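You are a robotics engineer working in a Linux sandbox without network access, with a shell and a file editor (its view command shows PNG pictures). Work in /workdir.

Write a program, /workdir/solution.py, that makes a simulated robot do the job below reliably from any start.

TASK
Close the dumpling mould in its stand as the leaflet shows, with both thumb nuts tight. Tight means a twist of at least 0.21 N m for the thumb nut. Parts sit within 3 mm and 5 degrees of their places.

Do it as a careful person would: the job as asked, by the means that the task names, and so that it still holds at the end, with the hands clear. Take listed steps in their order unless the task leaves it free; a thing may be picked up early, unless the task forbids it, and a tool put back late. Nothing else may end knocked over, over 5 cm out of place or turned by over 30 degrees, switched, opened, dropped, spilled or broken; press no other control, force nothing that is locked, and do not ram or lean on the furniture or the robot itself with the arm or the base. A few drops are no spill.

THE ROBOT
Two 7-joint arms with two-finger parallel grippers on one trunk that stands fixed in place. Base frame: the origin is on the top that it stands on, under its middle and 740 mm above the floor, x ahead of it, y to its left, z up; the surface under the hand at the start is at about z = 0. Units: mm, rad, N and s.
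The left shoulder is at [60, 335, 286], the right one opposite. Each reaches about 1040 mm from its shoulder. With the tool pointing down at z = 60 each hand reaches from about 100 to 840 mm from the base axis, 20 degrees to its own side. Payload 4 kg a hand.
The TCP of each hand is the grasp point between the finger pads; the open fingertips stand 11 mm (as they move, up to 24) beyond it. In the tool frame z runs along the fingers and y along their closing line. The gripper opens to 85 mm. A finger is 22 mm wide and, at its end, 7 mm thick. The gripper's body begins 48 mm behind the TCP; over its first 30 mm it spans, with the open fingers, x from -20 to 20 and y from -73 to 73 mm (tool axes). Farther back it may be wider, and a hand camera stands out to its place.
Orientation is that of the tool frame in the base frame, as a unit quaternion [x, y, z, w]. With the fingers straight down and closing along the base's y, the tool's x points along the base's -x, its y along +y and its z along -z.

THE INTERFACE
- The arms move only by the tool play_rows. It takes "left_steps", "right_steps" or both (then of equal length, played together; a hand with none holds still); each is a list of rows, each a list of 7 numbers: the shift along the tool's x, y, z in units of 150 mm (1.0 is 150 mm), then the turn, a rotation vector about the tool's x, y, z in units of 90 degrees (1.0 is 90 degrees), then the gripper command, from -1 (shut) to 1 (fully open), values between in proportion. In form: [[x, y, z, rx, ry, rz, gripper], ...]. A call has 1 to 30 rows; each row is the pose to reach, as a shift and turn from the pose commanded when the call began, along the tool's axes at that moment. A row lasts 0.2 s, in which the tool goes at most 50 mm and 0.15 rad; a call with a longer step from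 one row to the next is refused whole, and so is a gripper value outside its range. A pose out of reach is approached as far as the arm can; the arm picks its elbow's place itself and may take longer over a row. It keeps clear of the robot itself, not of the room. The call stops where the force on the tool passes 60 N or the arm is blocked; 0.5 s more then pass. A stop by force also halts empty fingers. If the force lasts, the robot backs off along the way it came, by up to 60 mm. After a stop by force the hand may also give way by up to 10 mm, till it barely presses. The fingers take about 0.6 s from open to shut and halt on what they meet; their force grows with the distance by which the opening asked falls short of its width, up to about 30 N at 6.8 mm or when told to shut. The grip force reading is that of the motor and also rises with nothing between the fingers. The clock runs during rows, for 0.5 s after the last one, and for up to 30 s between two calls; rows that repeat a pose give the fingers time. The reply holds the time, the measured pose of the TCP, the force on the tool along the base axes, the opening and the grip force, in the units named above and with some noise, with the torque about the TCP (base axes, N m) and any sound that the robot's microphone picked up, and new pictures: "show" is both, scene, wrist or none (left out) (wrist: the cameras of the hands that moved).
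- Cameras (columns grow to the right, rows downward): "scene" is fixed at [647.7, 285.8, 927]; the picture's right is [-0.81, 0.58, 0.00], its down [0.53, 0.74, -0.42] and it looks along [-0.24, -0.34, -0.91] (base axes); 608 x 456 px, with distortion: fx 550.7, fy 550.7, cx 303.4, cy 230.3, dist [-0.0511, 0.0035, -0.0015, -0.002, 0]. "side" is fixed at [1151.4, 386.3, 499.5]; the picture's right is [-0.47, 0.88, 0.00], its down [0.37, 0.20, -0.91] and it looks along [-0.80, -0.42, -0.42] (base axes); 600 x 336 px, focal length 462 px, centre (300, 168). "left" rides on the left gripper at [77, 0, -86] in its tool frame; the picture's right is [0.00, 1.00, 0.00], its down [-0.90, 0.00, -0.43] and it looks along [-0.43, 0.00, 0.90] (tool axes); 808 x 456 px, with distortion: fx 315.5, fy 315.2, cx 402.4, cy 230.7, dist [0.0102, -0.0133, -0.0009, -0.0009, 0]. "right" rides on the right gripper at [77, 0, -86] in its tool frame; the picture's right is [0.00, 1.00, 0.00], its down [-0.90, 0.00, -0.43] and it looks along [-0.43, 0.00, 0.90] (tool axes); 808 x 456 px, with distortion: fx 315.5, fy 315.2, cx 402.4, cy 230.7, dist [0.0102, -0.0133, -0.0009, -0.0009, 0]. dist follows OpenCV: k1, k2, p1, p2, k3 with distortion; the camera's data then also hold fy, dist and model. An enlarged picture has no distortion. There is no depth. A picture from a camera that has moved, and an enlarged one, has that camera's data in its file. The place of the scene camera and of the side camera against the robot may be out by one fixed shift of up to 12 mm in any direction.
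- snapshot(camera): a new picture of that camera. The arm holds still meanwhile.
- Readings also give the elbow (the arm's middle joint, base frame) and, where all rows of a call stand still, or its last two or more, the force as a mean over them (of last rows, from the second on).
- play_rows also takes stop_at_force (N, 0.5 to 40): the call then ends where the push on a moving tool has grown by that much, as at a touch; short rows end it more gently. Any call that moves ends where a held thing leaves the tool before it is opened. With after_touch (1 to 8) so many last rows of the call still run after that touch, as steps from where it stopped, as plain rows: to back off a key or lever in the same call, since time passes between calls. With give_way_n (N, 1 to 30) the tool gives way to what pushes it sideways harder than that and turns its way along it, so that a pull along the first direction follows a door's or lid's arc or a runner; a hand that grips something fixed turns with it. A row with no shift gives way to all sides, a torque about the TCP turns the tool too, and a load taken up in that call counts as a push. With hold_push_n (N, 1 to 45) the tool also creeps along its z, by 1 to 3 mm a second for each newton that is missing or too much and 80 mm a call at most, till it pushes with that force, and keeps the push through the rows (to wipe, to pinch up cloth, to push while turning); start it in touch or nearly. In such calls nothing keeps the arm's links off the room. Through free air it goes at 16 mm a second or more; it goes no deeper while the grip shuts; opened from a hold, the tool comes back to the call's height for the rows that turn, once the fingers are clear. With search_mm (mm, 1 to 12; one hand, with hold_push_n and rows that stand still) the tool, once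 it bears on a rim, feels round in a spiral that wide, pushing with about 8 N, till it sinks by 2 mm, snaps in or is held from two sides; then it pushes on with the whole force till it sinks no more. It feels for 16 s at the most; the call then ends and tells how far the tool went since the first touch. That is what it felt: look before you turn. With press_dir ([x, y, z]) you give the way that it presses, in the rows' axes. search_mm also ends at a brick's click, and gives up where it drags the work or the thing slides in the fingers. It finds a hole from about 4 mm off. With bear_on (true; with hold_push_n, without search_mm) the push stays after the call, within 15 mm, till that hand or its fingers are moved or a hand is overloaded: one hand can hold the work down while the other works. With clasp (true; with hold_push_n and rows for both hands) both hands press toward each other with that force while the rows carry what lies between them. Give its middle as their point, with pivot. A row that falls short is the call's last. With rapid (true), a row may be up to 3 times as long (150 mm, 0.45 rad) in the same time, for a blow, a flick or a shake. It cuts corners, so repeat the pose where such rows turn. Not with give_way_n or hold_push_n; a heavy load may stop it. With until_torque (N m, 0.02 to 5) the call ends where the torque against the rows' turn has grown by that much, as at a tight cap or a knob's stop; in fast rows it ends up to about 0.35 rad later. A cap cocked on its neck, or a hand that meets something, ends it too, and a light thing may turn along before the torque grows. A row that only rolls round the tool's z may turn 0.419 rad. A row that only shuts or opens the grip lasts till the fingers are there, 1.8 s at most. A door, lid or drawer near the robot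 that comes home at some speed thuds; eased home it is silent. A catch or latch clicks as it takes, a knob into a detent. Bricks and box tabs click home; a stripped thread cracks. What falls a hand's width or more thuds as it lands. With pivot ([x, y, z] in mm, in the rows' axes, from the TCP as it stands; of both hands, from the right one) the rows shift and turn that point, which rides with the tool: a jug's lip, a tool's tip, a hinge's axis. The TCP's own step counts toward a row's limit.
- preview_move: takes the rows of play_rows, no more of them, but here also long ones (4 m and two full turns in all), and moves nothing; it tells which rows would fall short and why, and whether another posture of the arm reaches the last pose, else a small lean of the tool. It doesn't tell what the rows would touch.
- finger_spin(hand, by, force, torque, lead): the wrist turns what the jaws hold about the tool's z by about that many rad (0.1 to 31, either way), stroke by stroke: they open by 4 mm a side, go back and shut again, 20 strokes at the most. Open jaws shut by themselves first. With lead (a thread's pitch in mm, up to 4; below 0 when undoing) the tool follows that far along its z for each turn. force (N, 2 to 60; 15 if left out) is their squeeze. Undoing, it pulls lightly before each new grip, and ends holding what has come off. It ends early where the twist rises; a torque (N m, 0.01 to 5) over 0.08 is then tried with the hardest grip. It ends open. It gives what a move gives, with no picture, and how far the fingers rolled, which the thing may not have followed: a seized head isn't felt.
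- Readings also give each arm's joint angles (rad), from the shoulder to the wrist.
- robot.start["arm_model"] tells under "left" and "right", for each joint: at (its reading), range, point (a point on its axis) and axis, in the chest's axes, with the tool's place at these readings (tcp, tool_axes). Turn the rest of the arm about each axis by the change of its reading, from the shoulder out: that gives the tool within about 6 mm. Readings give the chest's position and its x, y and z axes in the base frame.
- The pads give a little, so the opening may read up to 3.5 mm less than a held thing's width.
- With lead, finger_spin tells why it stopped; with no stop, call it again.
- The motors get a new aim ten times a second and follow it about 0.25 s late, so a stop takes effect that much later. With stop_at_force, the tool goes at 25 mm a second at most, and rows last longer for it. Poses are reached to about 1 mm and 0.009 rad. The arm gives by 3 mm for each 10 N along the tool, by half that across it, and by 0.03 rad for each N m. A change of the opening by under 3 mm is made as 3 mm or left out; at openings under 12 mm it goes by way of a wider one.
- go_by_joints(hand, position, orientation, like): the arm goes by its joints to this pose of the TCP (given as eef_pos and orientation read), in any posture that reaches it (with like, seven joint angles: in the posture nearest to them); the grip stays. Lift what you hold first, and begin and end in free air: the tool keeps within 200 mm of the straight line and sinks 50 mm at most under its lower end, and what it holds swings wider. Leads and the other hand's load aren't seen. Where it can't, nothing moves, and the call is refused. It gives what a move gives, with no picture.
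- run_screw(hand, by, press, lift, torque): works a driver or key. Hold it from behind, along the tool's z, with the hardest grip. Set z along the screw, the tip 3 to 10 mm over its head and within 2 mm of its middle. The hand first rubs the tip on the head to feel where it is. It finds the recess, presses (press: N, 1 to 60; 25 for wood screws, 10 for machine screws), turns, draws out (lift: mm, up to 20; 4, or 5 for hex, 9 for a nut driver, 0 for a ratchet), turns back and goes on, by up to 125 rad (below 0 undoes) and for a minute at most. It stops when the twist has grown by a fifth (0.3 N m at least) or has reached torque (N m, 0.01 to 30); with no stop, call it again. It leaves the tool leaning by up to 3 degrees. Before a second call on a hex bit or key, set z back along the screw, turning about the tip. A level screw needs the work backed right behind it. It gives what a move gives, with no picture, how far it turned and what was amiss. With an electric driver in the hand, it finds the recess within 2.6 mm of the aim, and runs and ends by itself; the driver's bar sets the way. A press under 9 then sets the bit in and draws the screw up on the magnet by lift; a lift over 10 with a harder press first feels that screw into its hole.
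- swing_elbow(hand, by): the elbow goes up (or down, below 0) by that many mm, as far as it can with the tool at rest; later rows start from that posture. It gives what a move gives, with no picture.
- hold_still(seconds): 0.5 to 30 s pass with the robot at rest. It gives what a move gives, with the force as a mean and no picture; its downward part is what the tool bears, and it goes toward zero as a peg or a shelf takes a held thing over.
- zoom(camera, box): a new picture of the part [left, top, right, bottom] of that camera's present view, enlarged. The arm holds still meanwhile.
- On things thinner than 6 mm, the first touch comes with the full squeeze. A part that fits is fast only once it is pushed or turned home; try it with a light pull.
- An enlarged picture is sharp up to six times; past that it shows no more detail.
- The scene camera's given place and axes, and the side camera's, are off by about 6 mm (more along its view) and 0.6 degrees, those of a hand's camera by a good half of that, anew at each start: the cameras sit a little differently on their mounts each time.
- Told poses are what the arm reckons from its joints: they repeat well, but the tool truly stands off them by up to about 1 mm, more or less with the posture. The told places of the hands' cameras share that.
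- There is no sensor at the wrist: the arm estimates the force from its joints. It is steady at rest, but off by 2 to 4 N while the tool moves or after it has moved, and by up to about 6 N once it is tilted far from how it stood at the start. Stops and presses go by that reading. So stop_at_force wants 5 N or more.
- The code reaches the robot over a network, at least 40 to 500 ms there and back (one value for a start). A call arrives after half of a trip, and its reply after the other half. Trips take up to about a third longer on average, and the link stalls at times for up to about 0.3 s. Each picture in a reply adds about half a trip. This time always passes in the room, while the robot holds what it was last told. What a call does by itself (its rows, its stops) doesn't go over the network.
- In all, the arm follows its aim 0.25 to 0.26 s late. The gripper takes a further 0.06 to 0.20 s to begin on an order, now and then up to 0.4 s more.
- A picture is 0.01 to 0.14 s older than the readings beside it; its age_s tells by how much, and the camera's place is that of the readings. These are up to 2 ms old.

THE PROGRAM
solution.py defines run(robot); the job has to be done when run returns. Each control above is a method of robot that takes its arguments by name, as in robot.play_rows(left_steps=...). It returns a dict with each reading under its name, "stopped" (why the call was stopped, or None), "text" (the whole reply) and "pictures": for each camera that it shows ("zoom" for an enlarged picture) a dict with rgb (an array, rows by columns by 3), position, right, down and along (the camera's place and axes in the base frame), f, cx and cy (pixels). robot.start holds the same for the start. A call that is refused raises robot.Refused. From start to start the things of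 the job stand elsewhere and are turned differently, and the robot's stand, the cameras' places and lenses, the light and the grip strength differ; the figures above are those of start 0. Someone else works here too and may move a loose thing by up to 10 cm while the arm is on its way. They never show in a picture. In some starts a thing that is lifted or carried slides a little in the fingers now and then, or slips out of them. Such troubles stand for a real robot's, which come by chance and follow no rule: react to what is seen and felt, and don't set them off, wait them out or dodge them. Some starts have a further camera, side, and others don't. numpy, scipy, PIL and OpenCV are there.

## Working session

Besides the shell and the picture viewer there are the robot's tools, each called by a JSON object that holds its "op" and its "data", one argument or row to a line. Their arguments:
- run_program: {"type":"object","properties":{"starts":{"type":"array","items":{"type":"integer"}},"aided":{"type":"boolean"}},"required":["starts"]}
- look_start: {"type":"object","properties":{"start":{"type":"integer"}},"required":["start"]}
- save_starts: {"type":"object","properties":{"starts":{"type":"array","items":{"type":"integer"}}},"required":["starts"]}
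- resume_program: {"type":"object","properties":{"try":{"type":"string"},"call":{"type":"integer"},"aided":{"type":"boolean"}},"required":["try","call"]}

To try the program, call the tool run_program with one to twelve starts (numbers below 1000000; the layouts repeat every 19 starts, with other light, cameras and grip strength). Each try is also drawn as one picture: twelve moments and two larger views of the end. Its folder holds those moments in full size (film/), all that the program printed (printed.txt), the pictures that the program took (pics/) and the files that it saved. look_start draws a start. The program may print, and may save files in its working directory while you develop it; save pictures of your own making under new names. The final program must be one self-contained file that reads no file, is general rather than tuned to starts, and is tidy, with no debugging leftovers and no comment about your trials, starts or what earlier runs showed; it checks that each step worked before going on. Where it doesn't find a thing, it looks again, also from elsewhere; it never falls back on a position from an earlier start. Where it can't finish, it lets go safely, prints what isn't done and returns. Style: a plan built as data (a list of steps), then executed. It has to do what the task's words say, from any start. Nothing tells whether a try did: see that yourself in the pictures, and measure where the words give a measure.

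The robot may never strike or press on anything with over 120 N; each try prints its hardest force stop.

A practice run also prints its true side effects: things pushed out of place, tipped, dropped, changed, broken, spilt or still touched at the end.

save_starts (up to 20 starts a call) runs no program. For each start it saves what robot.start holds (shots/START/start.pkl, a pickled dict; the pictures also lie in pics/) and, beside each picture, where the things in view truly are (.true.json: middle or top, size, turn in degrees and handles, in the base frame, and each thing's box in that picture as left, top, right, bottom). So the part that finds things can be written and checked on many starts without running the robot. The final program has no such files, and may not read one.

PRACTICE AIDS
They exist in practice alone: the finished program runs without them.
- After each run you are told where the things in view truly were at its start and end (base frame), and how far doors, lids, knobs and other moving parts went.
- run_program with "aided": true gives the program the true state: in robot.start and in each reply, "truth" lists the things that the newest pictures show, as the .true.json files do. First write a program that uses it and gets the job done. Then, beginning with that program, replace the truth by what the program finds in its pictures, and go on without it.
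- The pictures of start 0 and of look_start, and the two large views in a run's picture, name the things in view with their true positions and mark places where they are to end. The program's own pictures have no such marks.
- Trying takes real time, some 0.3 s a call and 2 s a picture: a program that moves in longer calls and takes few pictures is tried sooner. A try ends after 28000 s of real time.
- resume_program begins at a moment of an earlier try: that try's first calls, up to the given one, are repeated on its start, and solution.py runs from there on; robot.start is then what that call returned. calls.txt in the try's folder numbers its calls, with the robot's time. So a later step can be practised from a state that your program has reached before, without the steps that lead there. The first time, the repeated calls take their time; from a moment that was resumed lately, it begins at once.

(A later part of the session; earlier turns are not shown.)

{"op": "run_program", "data": {
  "starts": [1022,1024,1025,1026,1027,1028,1029,1030,1031,1032,1033,1034]
}}

```text
start 1022: the program ran to its end; ended at 721 s after 312 calls; force stops 0; side effects: none; picture: runs/040_start1022/film.png
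truly, at the start (base frame, mm): mould stand middle [658.0, -89.0, 41.0], turned 179.0 degrees; pink mould half middle [570.0, 38.0, 26.0], turned 103.0 degrees; blue mould half middle [347.0, 158.0, 26.0], turned 178.0 degrees; funnel plate middle [446.0, -80.0, 16.0], turned 16.0 degrees; thumb nut middle [493.0, 216.0, 9.0], turned 9.0 degrees; thumb nut middle [209.0, 62.0, 9.0], turned -35.0 degrees; leaflet middle [459.0, -274.0, 133.0], turned -178.0 degrees
truly, at the end (base frame, mm): mould stand middle [658.0, -90.0, 41.0], turned 179.0 degrees; pink mould half middle [670.0, -91.0, 40.0], turned 179.0 degrees; blue mould half middle [645.0, -91.0, 40.0], turned -1.0 degrees; funnel plate middle [658.0, -91.0, 82.0], turned -1.0 degrees; thumb nut middle [710.0, -91.0, 80.0], turned 2.0 degrees; thumb nut middle [606.0, -90.0, 80.0], turned -43.0 degrees
Could not put the pink half in the stand: the pink half has moved.
The thumb nut by the pink half is down and bears a twist of 0.21 N m.
The thumb nut by the blue half is down and bears a twist of 0.21 N m.

start 1024: the program ran to its end; ended at 854 s after 345 calls; force stops 0; side effects: none; picture: runs/040_start1024/film.png
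truly, at the start (base frame, mm): mould stand middle [303.0, 141.0, 41.0], turned -7.0 degrees; pink mould half middle [254.0, 318.0, 26.0], turned -131.0 degrees; blue mould half middle [430.0, -96.0, 26.0], turned 160.0 degrees; funnel plate middle [430.0, 338.0, 16.0], turned 107.0 degrees; thumb nut middle [507.0, -1.0, 9.0], turned 73.0 degrees; thumb nut middle [298.0, 22.0, 9.0], turned -133.0 degrees; leaflet middle [662.0, 221.0, 133.0], turned -93.0 degrees
truly, at the end (base frame, mm): mould stand middle [303.0, 141.0, 41.0], turned -7.0 degrees; pink mould half middle [291.0, 142.0, 40.0], turned -7.0 degrees; blue mould half middle [316.0, 139.0, 40.0], turned 174.0 degrees; funnel plate middle [303.0, 141.0, 82.0], turned -7.0 degrees; thumb nut middle [355.0, 135.0, 80.0], turned 122.0 degrees; thumb nut middle [252.0, 147.0, 80.0], turned -82.0 degrees
Could not lay the funnel plate on: the funnel plate has moved.
The thumb nut by the pink half is down and bears a twist of 0.21 N m.
The thumb nut by the blue half is down and bears a twist of 0.21 N m.

start 1025: the program ran to its end; ended at 762 s after 317 calls; force stops 0; side effects: none; picture: runs/040_start1025/film.png
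truly, at the start (base frame, mm): mould stand middle [249.0, -24.0, 41.0], turned 149.0 degrees; pink mould half middle [392.0, 194.0, 26.0], turned 175.0 degrees; blue mould half middle [190.0, 176.0, 26.0], turned -2.0 degrees; funnel plate middle [475.0, 286.0, 16.0], turned -80.0 degrees; thumb nut middle [422.0, -138.0, 9.0], turned 154.0 degrees; thumb nut middle [490.0, 63.0, 9.0], turned 169.0 degrees; leaflet middle [693.0, 158.0, 133.0], turned -91.0 degrees
truly, at the end (base frame, mm): mould stand middle [249.0, -24.0, 41.0], turned 149.0 degrees; pink mould half middle [260.0, -30.0, 40.0], turned 149.0 degrees; blue mould half middle [238.0, -17.0, 40.0], turned -32.0 degrees; funnel plate middle [249.0, -24.0, 82.0], turned 148.0 degrees; thumb nut middle [294.0, -51.0, 80.0], turned 178.0 degrees; thumb nut middle [205.0, 3.0, 80.0], turned 159.0 degrees
The thumb nut by the pink half is down and bears a twist of 0.21 N m.
The thumb nut by the blue half is down and bears a twist of 0.21 N m.

start 1026: the program ran to its end; ended at 900 s after 419 calls; force stops 0; side effects: none; picture: runs/040_start1026/film.png
truly, at the start (base frame, mm): mould stand middle [545.0, 20.0, 41.0], turned 73.0 degrees; pink mould half middle [711.0, 18.0, 26.0], turned 73.0 degrees; blue mould half middle [402.0, 8.0, 26.0], turned -103.0 degrees; funnel plate middle [613.0, -150.0, 16.0], turned 179.0 degrees; thumb nut middle [355.0, -93.0, 9.0], turned -91.0 degrees; thumb nut middle [318.0, -29.0, 9.0], turned 61.0 degrees; leaflet middle [444.0, -324.0, 133.0], turned -176.0 degrees
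truly, at the end (base frame, mm): mould stand middle [545.0, 19.0, 41.0], turned 73.0 degrees; pink mould half middle [541.0, 7.0, 40.0], turned 73.0 degrees; blue mould half middle [549.0, 32.0, 40.0], turned -107.0 degrees; funnel plate middle [545.0, 19.0, 82.0], turned -107.0 degrees; thumb nut middle [529.0, -30.0, 80.0], turned -47.0 degrees; thumb nut middle [560.0, 69.0, 80.0], turned 95.0 degrees
Could not put the pink half in the stand: the pink half slipped out of the fingers.
Could not lay the funnel plate on: the funnel plate slipped out of the fingers.
Could not lay the funnel plate on: the funnel plate slipped out of the fingers.
Could not start the second thumb nut: the thumb nut slipped out of the fingers.
The thumb nut by the pink half is down and bears a twist of 0.21 N m.
The thumb nut by the blue half is down and bears a twist of 0.21 N m.

start 1027: the program ran to its end; ended at 926 s after 364 calls; force stops 0; side effects: none; picture: runs/040_start1027/film.png
truly, at the start (base frame, mm): mould stand middle [278.0, 51.0, 41.0], turned -109.0 degrees; pink mould half middle [247.0, 301.0, 26.0], turned -153.0 degrees; blue mould half middle [384.0, 193.0, 26.0], turned -72.0 degrees; funnel plate middle [345.0, 446.0, 16.0], turned 82.0 degrees; thumb nut middle [265.0, -204.0, 9.0], turned 109.0 degrees; thumb nut middle [456.0, 65.0, 9.0], turned 79.0 degrees; leaflet middle [627.0, 182.0, 133.0], turned -92.0 degrees
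truly, at the end (base frame, mm): mould stand middle [276.0, 50.0, 41.0], turned -110.0 degrees; pink mould half middle [280.0, 62.0, 40.0], turned -110.0 degrees; blue mould half middle [272.0, 38.0, 40.0], turned 70.0 degrees; funnel plate middle [276.0, 51.0, 82.0], turned 70.0 degrees; thumb nut middle [258.0, 1.0, 80.0], turned 141.0 degrees; thumb nut middle [294.0, 99.0, 80.0], turned 81.0 degrees
Could not find the stand: the views of the stand don't agree.
The thumb nut by the pink half is down and bears a twist of 0.21 N m.
The thumb nut by the blue half is down and bears a twist of 0.21 N m.

start 1028: the program ran to its end; ended at 782 s after 305 calls; force stops 0; side effects: none; picture: runs/040_start1028/film.png
truly, at the start (base frame, mm): mould stand middle [272.0, 78.0, 41.0], turned 156.0 degrees; pink mould half middle [374.0, 215.0, 26.0], turned -143.0 degrees; blue mould half middle [460.0, -106.0, 26.0], turned 53.0 degrees; funnel plate middle [444.0, 397.0, 16.0], turned -167.0 degrees; thumb nut middle [468.0, 106.0, 9.0], turned -77.0 degrees; thumb nut middle [533.0, 36.0, 9.0], turned -175.0 degrees; leaflet middle [678.0, 132.0, 133.0], turned -92.0 degrees
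truly, at the end (base frame, mm): mould stand middle [272.0, 78.0, 41.0], turned 156.0 degrees; pink mould half middle [283.0, 73.0, 40.0], turned 156.0 degrees; blue mould half middle [260.0, 83.0, 40.0], turned -25.0 degrees; funnel plate middle [273.0, 79.0, 82.0], turned 156.0 degrees; thumb nut middle [319.0, 57.0, 80.0], turned -67.0 degrees; thumb nut middle [224.0, 99.0, 80.0], turned -18.0 degrees
The thumb nut by the pink half is down and bears a twist of 0.21 N m.
The thumb nut by the blue half is down and bears a twist of 0.21 N m.

start 1029: the program ran to its end; ended at 830 s after 328 calls; force stops 0; side effects: none; picture: runs/040_start1029/film.png
truly, at the start (base frame, mm): mould stand middle [460.0, 40.0, 41.0], turned -147.0 degrees; pink mould half middle [629.0, 107.0, 26.0], turned 120.0 degrees; blue mould half middle [224.0, -6.0, 26.0], turned 23.0 degrees; funnel plate middle [672.0, -103.0, 16.0], turned 26.0 degrees; thumb nut middle [279.0, -67.0, 9.0], turned -90.0 degrees; thumb nut middle [305.0, -186.0, 9.0], turned -116.0 degrees; leaflet middle [435.0, -339.0, 133.0], turned -179.0 degrees
truly, at the end (base frame, mm): mould stand middle [459.0, 40.0, 41.0], turned -147.0 degrees; pink mould half middle [469.0, 48.0, 40.0], turned -147.0 degrees; blue mould half middle [448.0, 34.0, 40.0], turned 33.0 degrees; funnel plate middle [460.0, 41.0, 82.0], turned 33.0 degrees; thumb nut middle [503.0, 69.0, 80.0], turned -62.0 degrees; thumb nut middle [416.0, 12.0, 80.0], turned -57.0 degrees
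The thumb nut by the pink half is down and bears a twist of 0.21 N m.
The thumb nut by the blue half is down and bears a twist of 0.21 N m.

start 1030: the program ran to its end; ended at 816 s after 341 calls; force stops 0; side effects: none; picture: runs/040_start1030/film.png
truly, at the start (base frame, mm): mould stand middle [515.0, 155.0, 41.0], turned 139.0 degrees; pink mould half middle [683.0, 20.0, 26.0], turned 117.0 degrees; blue mould half middle [444.0, -143.0, 26.0], turned -153.0 degrees; funnel plate middle [844.0, -69.0, 16.0], turned -123.0 degrees; thumb nut middle [519.0, -168.0, 9.0], turned -90.0 degrees; thumb nut middle [522.0, -120.0, 9.0], turned 0.0 degrees; leaflet middle [593.0, -322.0, 133.0], turned -177.0 degrees
truly, at the end (base frame, mm): mould stand middle [514.0, 155.0, 41.0], turned 139.0 degrees; pink mould half middle [524.0, 147.0, 40.0], turned 139.0 degrees; blue mould half middle [505.0, 164.0, 40.0], turned -42.0 degrees; funnel plate middle [514.0, 156.0, 82.0], turned -42.0 degrees; thumb nut middle [475.0, 190.0, 80.0], turned -9.0 degrees; thumb nut middle [553.0, 121.0, 80.0], turned 53.0 degrees
The thumb nut by the pink half is down and bears a twist of 0.21 N m.
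The thumb nut by the blue half is down and bears a twist of 0.21 N m.

start 1031: the program ran to its end; ended at 875 s after 355 calls; force stops 0; side effects: none; picture: runs/040_start1031/film.png
truly, at the start (base frame, mm): mould stand middle [519.0, 105.0, 41.0], turned 27.0 degrees; pink mould half middle [723.0, 104.0, 26.0], turned 73.0 degrees; blue mould half middle [315.0, 63.0, 26.0], turned -158.0 degrees; funnel plate middle [758.0, -100.0, 16.0], turned -40.0 degrees; thumb nut middle [529.0, -51.0, 9.0], turned -129.0 degrees; thumb nut middle [256.0, -30.0, 9.0], turned 134.0 degrees; leaflet middle [421.0, -280.0, 133.0], turned 177.0 degrees
truly, at the end (base frame, mm): mould stand middle [518.0, 105.0, 41.0], turned 27.0 degrees; pink mould half middle [508.0, 99.0, 40.0], turned 28.0 degrees; blue mould half middle [531.0, 110.0, 40.0], turned -152.0 degrees; funnel plate middle [518.0, 104.0, 82.0], turned 27.0 degrees; thumb nut middle [472.0, 81.0, 80.0], turned -76.0 degrees; thumb nut middle [565.0, 128.0, 80.0], turned 152.0 degrees
Could not start the second thumb nut: the thumb nut slipped out of the fingers.
The thumb nut by the pink half is down and bears a twist of 0.21 N m.
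The thumb nut by the blue half is down and bears a twist of 0.21 N m.

start 1032: the program ran to its end; ended at 1007 s after 367 calls; force stops 0; side effects: none; picture: runs/040_start1032/film.png
truly, at the start (base frame, mm): mould stand middle [365.0, -50.0, 41.0], turned 129.0 degrees; pink mould half middle [160.0, -61.0, 26.0], turned -90.0 degrees; blue mould half middle [560.0, 38.0, 26.0], turned 118.0 degrees; funnel plate middle [173.0, 107.0, 16.0], turned 121.0 degrees; thumb nut middle [586.0, -71.0, 9.0], turned 63.0 degrees; thumb nut middle [681.0, 36.0, 9.0], turned -4.0 degrees; leaflet middle [414.0, 334.0, 133.0], turned -1.0 degrees
truly, at the end (base frame, mm): mould stand middle [366.0, -49.0, 41.0], turned 129.0 degrees; pink mould half middle [374.0, -59.0, 40.0], turned 129.0 degrees; blue mould half middle [358.0, -39.0, 40.0], turned -51.0 degrees; funnel plate middle [366.0, -49.0, 82.0], turned 129.0 degrees; thumb nut middle [399.0, -90.0, 80.0], turned 106.0 degrees; thumb nut middle [333.0, -9.0, 80.0], turned 2.0 degrees
Could not put the pink half in the stand: the pink half slipped out of the fingers.
Could not start the first thumb nut: the thumb nut slipped out of the fingers.
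The thumb nut by the pink half is down and bears a twist of 0.21 N m.
The thumb nut by the blue half is down and bears a twist of 0.21 N m.

start 1033: the program ran to its end; ended at 800 s after 326 calls; force stops 0; side effects: none; picture: runs/040_start1033/film.png
truly, at the start (base frame, mm): mould stand middle [357.0, 65.0, 41.0], turned 76.0 degrees; pink mould half middle [273.0, 244.0, 26.0], turned 179.0 degrees; blue mould half middle [388.0, -97.0, 26.0], turned -132.0 degrees; funnel plate middle [501.0, 304.0, 16.0], turned -95.0 degrees; thumb nut middle [500.0, -63.0, 9.0], turned -89.0 degrees; thumb nut middle [517.0, -138.0, 9.0], turned 173.0 degrees; leaflet middle [673.0, 112.0, 133.0], turned -84.0 degrees
truly, at the end (base frame, mm): mould stand middle [359.0, 66.0, 41.0], turned 76.0 degrees; pink mould half middle [356.0, 54.0, 40.0], turned 75.0 degrees; blue mould half middle [362.0, 78.0, 40.0], turned -105.0 degrees; funnel plate middle [359.0, 66.0, 82.0], turned -104.0 degrees; thumb nut middle [346.0, 16.0, 80.0], turned -81.0 degrees; thumb nut middle [372.0, 117.0, 80.0], turned -152.0 degrees
The thumb nut by the pink half is down and bears a twist of 0.21 N m.
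The thumb nut by the blue half is down and bears a twist of 0.21 N m.

start 1034: the program ran to its end; ended at 851 s after 371 calls; force stops 0; side effects: none; picture: runs/040_start1034/film.png
truly, at the start (base frame, mm): mould stand middle [491.0, 95.0, 41.0], turned -89.0 degrees; pink mould half middle [646.0, -63.0, 26.0], turned 94.0 degrees; blue mould half middle [239.0, -40.0, 26.0], turned 96.0 degrees; funnel plate middle [521.0, -132.0, 16.0], turned 162.0 degrees; thumb nut middle [180.0, 22.0, 9.0], turned -90.0 degrees; thumb nut middle [221.0, -167.0, 9.0], turned 26.0 degrees; leaflet middle [475.0, -314.0, 133.0], turned 178.0 degrees
truly, at the end (base frame, mm): mould stand middle [492.0, 97.0, 41.0], turned -88.0 degrees; pink mould half middle [492.0, 109.0, 40.0], turned -89.0 degrees; blue mould half middle [493.0, 84.0, 40.0], turned 91.0 degrees; funnel plate middle [493.0, 96.0, 82.0], turned 91.0 degrees; thumb nut middle [491.0, 149.0, 80.0], turned -61.0 degrees; thumb nut middle [494.0, 45.0, 80.0], turned 82.0 degrees
Could not slide the blue half down beside it: the blue half slipped out of the fingers.
The thumb nut by the pink half is down and bears a twist of 0.21 N m.
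The thumb nut by the blue half is down and bears a twist of 0.21 N m.
```

```bash
cd /workdir && cmp solution.py dev/final_c.py && echo same; ls runs/040_start1026; grep -n "open(\|imwrite\|np.load\|pickle\|truth\|TODO\|debug" solution.py; grep -n "#" solution.py | head -150
```

```text
same
calls.txt
film
film.png
pics
printed.txt
solution.py
1083:def is_open(frame, grasp, bodies):
1387:        if not is_open(frame, grasp, bodies):
1508:        sequels = list(itertools.islice((way for way in grasps(shape) if is_open(grasp.rest, way, [])), 4))
1648:    def confirm_open(self, view):
1664:            self.confirm_open(arm.look())
1666:            self.confirm_open(self.look_at_stand(self.active))
1754:                    self.confirm_open(self.look_at_stand(arm))
30:# ---------------------------------------------------------------- geometry
150:# Edges are arrays whose rows hold a point and the direction of the edge there.
196:# ---------------------------------------------------------------- the things
197:# Each thing's frame lies in the middle of its underside. The stand's x runs
198:# from the pink mark to the blue one; a half's x points out of its cavity.
216:# A way to pinch a part: the point between the pads with the turn of the hand, the part's width
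217:# there, how far the fingertips go beyond the point, and whether it can be seated when held so.
226:    solids: list        # the room that it takes up, its main solid first
227:    edges: callable     # its edges as seen from a point
228:    probes: list        # (colour, weight, points) groups that tell where it may stand
229:    period: float       # the turn after which it looks the same, 0 for a round thing
231:    figure: list = ()   # solids that make up its silhouette
233:    stances: list = ()  # turns with which it can be set down, in groups by the tumbles that are still to go
234:    twins: list = ()    # other poses in which it looks much the same from above
309:    # Upright; on its side; so far from upside down that it tips on to its side; upside down.
356:# ---------------------------------------------------------------- seeing
678:# ---------------------------------------------------------------- the arms
683:# hold: the part's pose in the tool frame.
730:        self.winding = round(-self.axes[6] @ self.tool[:3, 2])  # last joint's turn per turn of the heading
792:        self.hitches = 0  # moves that failed since the arm last took up a plain posture
1009:# ---------------------------------------------------------------- the work cell
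1011:# seat: (x, z, yaw) in the stand's frame; path: the (x, z) stations that lead there.
1013:# tool: its pose in the part's frame; rest: how the part can be set down; seats: whether it can go in its seat.
1017:VANTAGES = [None, (380, 140), (380, -140), (620, 0)]  # the scene camera, then places for a hand to look from
1018:SEARCHES = 2  # fruitless searches of the whole table for one kind of part
1022:DETOUR = 6  # what it costs, among the drawbacks of a grasp, to set the part down and take it again
1099:        self.setbacks = []  # (arm, way of holding) with which a part had to be put back
1100:        self.lost = []  # the shape sought in each fruitless search
1102:    # ------------------------------------------------------------ what is where
1170:    # ------------------------------------------------------------ getting about
1232:    # ------------------------------------------------------------ the leaflet and the stand
1261:            self.arm_for(frame)  # the empty stand serves best for calibrating
1306:    # ------------------------------------------------------------ finding a loose part
1382:    # ------------------------------------------------------------ taking up and setting down
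1524:    # ------------------------------------------------------------ assembling
1557:        with suppress(Trouble):  # the stray part may hide the stand
1626:                    return  # the thread has caught it
1668:    # ------------------------------------------------------------ tightening
1731:    # ------------------------------------------------------------ after trouble, and at the end
1766:# ---------------------------------------------------------------- the plan
1781:# A step is done while its thing is in the cell's list named by record; it waits for its needs to be in place.
```

View /workdir/runs/040_start1026/film.png

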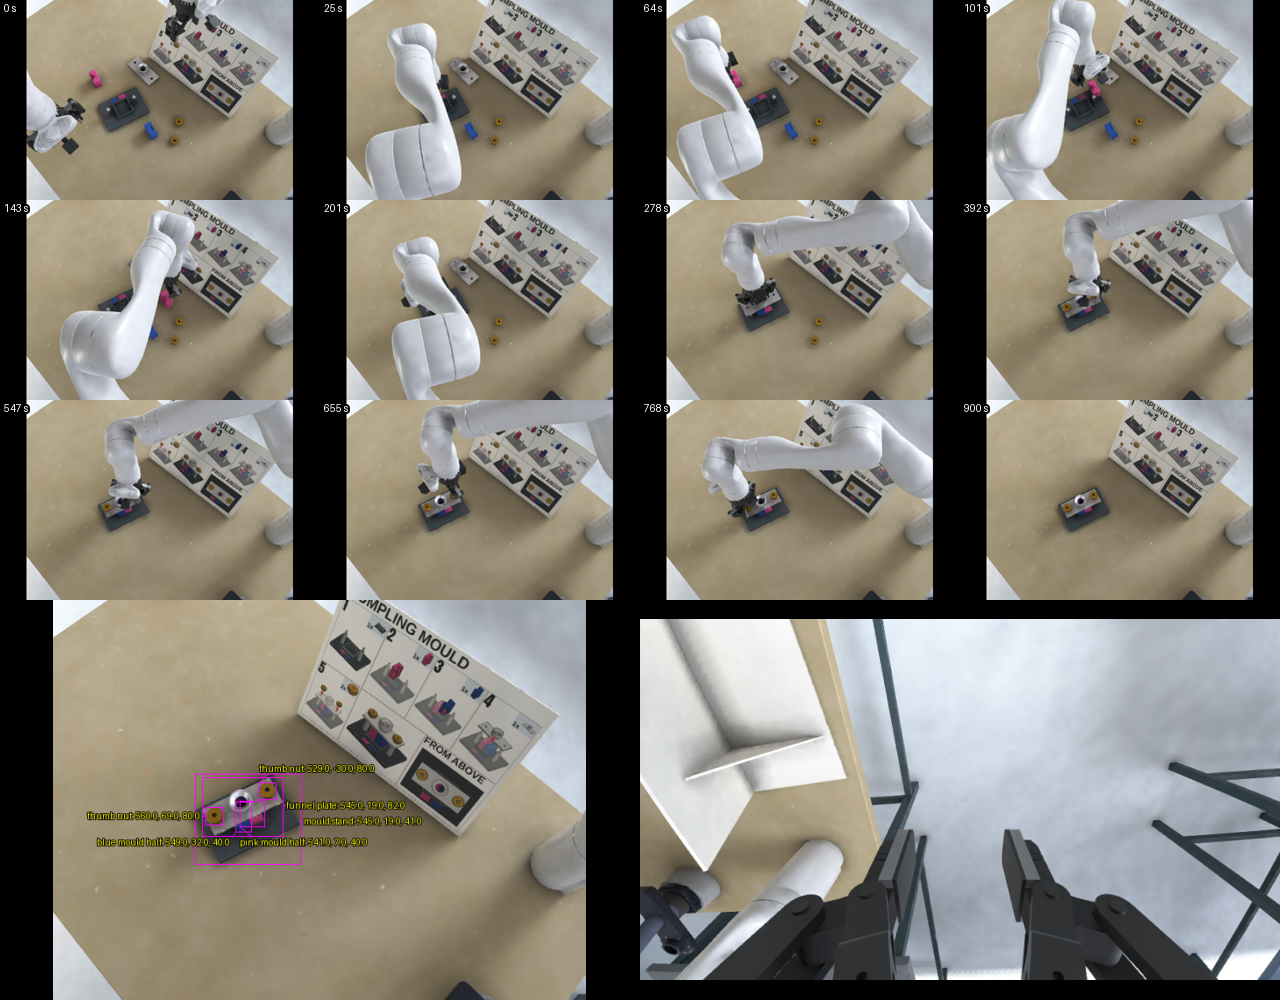

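```bash
cd /workdir && python3 - <<'E'
from PIL import Image, ImageDraw
import glob
ds=sorted(glob.glob('runs/040_start*'))
W,H=426,320
m=Image.new('RGB',(W*4,H*3))
for i,d in enumerate(ds):
    im=Image.open(d+'/film.png').convert('RGB').crop((53,600,586,1000)).resize((W,H))
    ImageDraw.Draw(im).text((4,4),d[-4:],fill=(255,0,0))
    m.paste(im,((i%4)*W,(i//4)*H))
m.save('pics/ends040.png')
E
sed -n 1,30p solution.py; sed -n 1666,1823p solution.py
```

```text
"""Close the dumpling mould in its stand and tighten both thumb nuts.

The parts are found by their colours and placed by fitting their outlines to
pictures from the hand cameras, which are first calibrated on the stand.
Lengths are in mm, angles in rad; a pose is a 4 x 4 matrix in the base frame.
"""
import itertools
import math
from collections import namedtuple
from contextlib import suppress
from dataclasses import dataclass
from functools import cached_property, lru_cache

import cv2
import numpy as np
from numpy.linalg import inv, norm
from scipy.ndimage import gaussian_filter
from scipy.optimize import least_squares
from scipy.spatial.transform import Rotation

DEG = math.pi / 180
DOWN = np.diag([-1.0, 1.0, -1.0, 1.0])
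HALF_TURN = np.diag([-1.0, -1.0, 1.0, 1.0])


class Trouble(Exception):
    """Something went wrong that a fresh attempt at the step may mend."""


# ---------------------------------------------------------------- geometry
            self.confirm_open(self.look_at_stand(self.active))

    # ------------------------------------------------------------ tightening

    def reach_nut(self, part):
        """Put open fingers round a nut on its stud; returns the arm, its pose at the seat, and the height."""
        hold = inv(pose(z=NUT_GRIP) @ DOWN)
        choices = [(choice[0] + (arm is not self.active), arm, choice[1]) for arm in self.arms
                   for choice in [self.seat_choice(arm, part, hold, NUT_WIDTH, arm.joints[6])] if choice]
        if not choices:
            raise Trouble(f"the {part.name} is out of reach")
        _, arm, spin = min(choices, key=lambda choice: choice[0])
        if arm.mount is None:
            self.calibrate(arm)
        arm.opening = NUT_WIDTH + 9
        self.travel(arm, [raised(self.stand @ seat_of(part) @ spin @ inv(hold))])
        arm.lift_elbow()
        height = self.confirm(arm.look(), part)
        seat = self.stand @ seat_of(part) @ spin @ inv(hold)
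        arm.glide(pose(z=height + 18) @ seat, 15)
        if not arm.feel(pose(z=height) @ seat, step=5):
            raise Trouble(f"the fingers met something beside the {part.name}")
        return arm, seat, height

    def run_down(self, arm, seat, height):
        """Turn a nut, stroke by stroke, through all the thread that may be left."""
        goal = height - min(THREAD, height + 2.5)
        for _ in range(40):
            arm.regrip(pose(z=max(0.0, height)) @ seat, NUT_WIDTH)
            arm.roll(STROKE)
            height -= PITCH * wrap(heading(seat) - heading(arm.tool)) / (2 * math.pi)
            if height <= goal:
                return
        raise Trouble("the wrist can't turn the nut")

    def wring(self, arm, seat):
        """Turn slowly on a seated nut with the pads slipping; returns whether it then bears the twist asked for."""
        for passes in range(1, 11):
            arm.regrip(seat, NUT_WIDTH)
            arm.roll(STROKE, step=2.5 * DEG)
            if passes >= 5:
                arm.regrip(seat @ pose(yaw=STROKE / 3), NUT_WIDTH)
                if arm.meets_twist(TIGHT, PITCH):
                    return True
        return False

    def is_down(self, view, part):
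        """Whether a picture shows a nut down on the plate."""
        self.sight_stand(view)
        height = self.seat_height(view, part)
        return height is not None and height < 2.5

    def tighten(self, part):
        arm, seat, height = self.reach_nut(part)
        self.run_down(arm, seat, height)
        bears = self.wring(arm, seat)
        arm.glide(raised(arm.aim))
        if not (self.is_down(arm.look(), part) or self.is_down(self.look_at_stand(arm), part)):
            raise Trouble(f"the {part.name} has not come down on the plate")
        if bears:
            print(f"The {part.name} is down and bears a twist of {TIGHT} N m.")
        else:
            print(f"The {part.name} is down, but the pads slip before the twist reads {TIGHT} N m.")
        self.tight.append(part)

    # ------------------------------------------------------------ after trouble, and at the end

    def lift(self, arm):
        """Raise a hand to the cruising height, without what is caught fast."""
        if arm.load and arm.creep(pose(z=12) @ arm.aim, step=4):
            self.let_go(arm)
        if not arm.load:
            arm.grip(max(arm.opening, min(85, arm.gap + 10)))
        arm.rise()

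    def recover(self, _):
        """Lift the hands and empty them safely; if a part had to be put back, check what it may have upset."""
        for arm in self.arms:
            if arm.tool[2, 3] < CRUISE - 5:
                self.lift(arm)
            if arm.hitches > bool(arm.load):
                arm.unwind()
            if arm.load:
                self.setbacks.append((arm, arm.load.grasp.tool))
                self.put_down(arm)
                if arm.hitches:
                    arm.unwind()
                if self.seated and self.seated[-1].shape is not NUT:
                    self.confirm_open(self.look_at_stand(arm))

    def withdraw(self, _):
        """Take the hands clear; what is still held is let go where it rests."""
        for arm in sorted(self.arms, key=lambda arm: arm is not self.active):
            if arm.load:
                arm.creep(pose(z=-arm.tool[2, 3]) @ arm.aim, step=4)
                self.let_go(arm)
            if self.leaflet is not None:
                self.park(arm)


# ---------------------------------------------------------------- the plan

PINK_HALF = Part("pink half", PINK, (-13.3, FLOOR, 0),
                 [(-11, RIM + 6), (-11, RIM - 5), (-11, FLOOR + 2), (-13.7, FLOOR + 2), (-13.7, FLOOR - 1)])
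BLUE_HALF = Part("blue half", BLUE, (13, FLOOR, math.pi),
                 [(14.3, SHOULDER + 6), (14.3, SHOULDER - 7), (14.3, RIM + 6), (13, RIM + 3),
                  (13, RIM - 5), (13, FLOOR - 1)])
FUNNEL_PLATE = Part("funnel plate", PLATE, (0, SHOULDER, 0),
                    [(0, STUD_TOP + 5), (0, STUD_TOP - 6), (0, SHOULDER - 1)])
NUTS = [Part(f"thumb nut by the {colour} half", NUT, (x, SHOULDER + PLATE_THICKNESS, 0),
             [(x, STUD_TOP + 5), (x, STUD_TOP - 4.2)])
        for colour, x in (("pink", -STUD_X), ("blue", STUD_X))]

PARTS = [PINK_HALF, BLUE_HALF, FUNNEL_PLATE, *NUTS]

# A step is done while its thing is in the cell's list named by record; it waits for its needs to be in place.
Step = namedtuple("Step", "task action thing record needs")

PLAN = [
    Step("find the stand", Cell.look_over, STAND, "found", []),
    Step("put the pink half in the stand", Cell.place, PINK_HALF, "seated", [STAND]),
    Step("slide the blue half down beside it", Cell.place, BLUE_HALF, "seated", [PINK_HALF]),
    Step("lay the funnel plate on", Cell.place, FUNNEL_PLATE, "seated", [PINK_HALF, BLUE_HALF]),
    Step("start the first thumb nut", Cell.place, NUTS[0], "seated", [FUNNEL_PLATE]),
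    Step("start the second thumb nut", Cell.place, NUTS[1], "seated", [FUNNEL_PLATE]),
    Step("tighten the first thumb nut", Cell.tighten, NUTS[0], "tight", [NUTS[0]]),
    Step("tighten the second thumb nut", Cell.tighten, NUTS[1], "tight", [NUTS[1]]),
]
ATTEMPTS = 12


def run(robot):
    cell = Cell(robot, PARTS)
    attempts = {step.task: 0 for step in PLAN}

    def attempt(task, action, thing=None):
        try:
            action(cell, thing)
        except (Trouble, robot.Refused) as trouble:
            print(f"Could not {task}: {trouble}.")
            return False
        return True

    def undone():
        return [step for step in PLAN if step.thing not in getattr(cell, step.record)]

    def is_ready(step):
        return attempts[step.task] < ATTEMPTS and all(need in cell.found + cell.seated for need in step.needs)

    while step := next(filter(is_ready, undone()), None):
        attempts[step.task] += 1
        if not attempt(step.task, step.action, step.thing):
            recovered = any(attempt("recover", Cell.recover) for _ in range(3))
            if not recovered:
                break
    attempt("take the hands clear", Cell.withdraw)
    for step in undone():
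        print(f"Not done: {step.task}.")
```

View /workdir/pics/ends040.png

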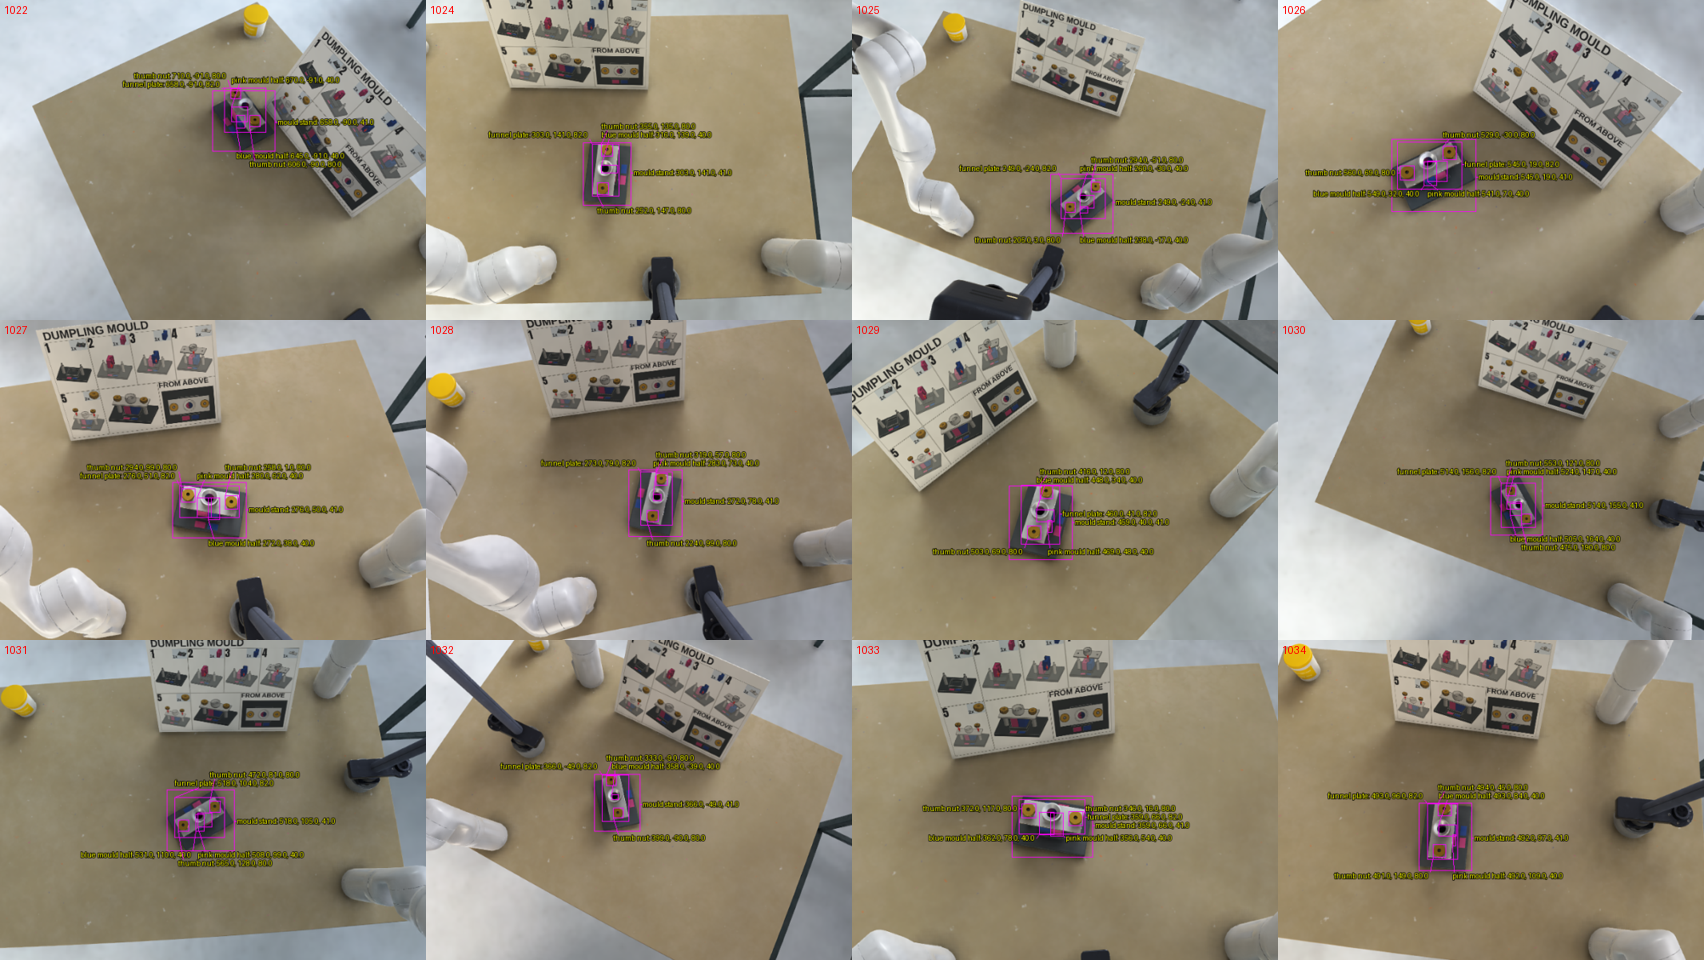

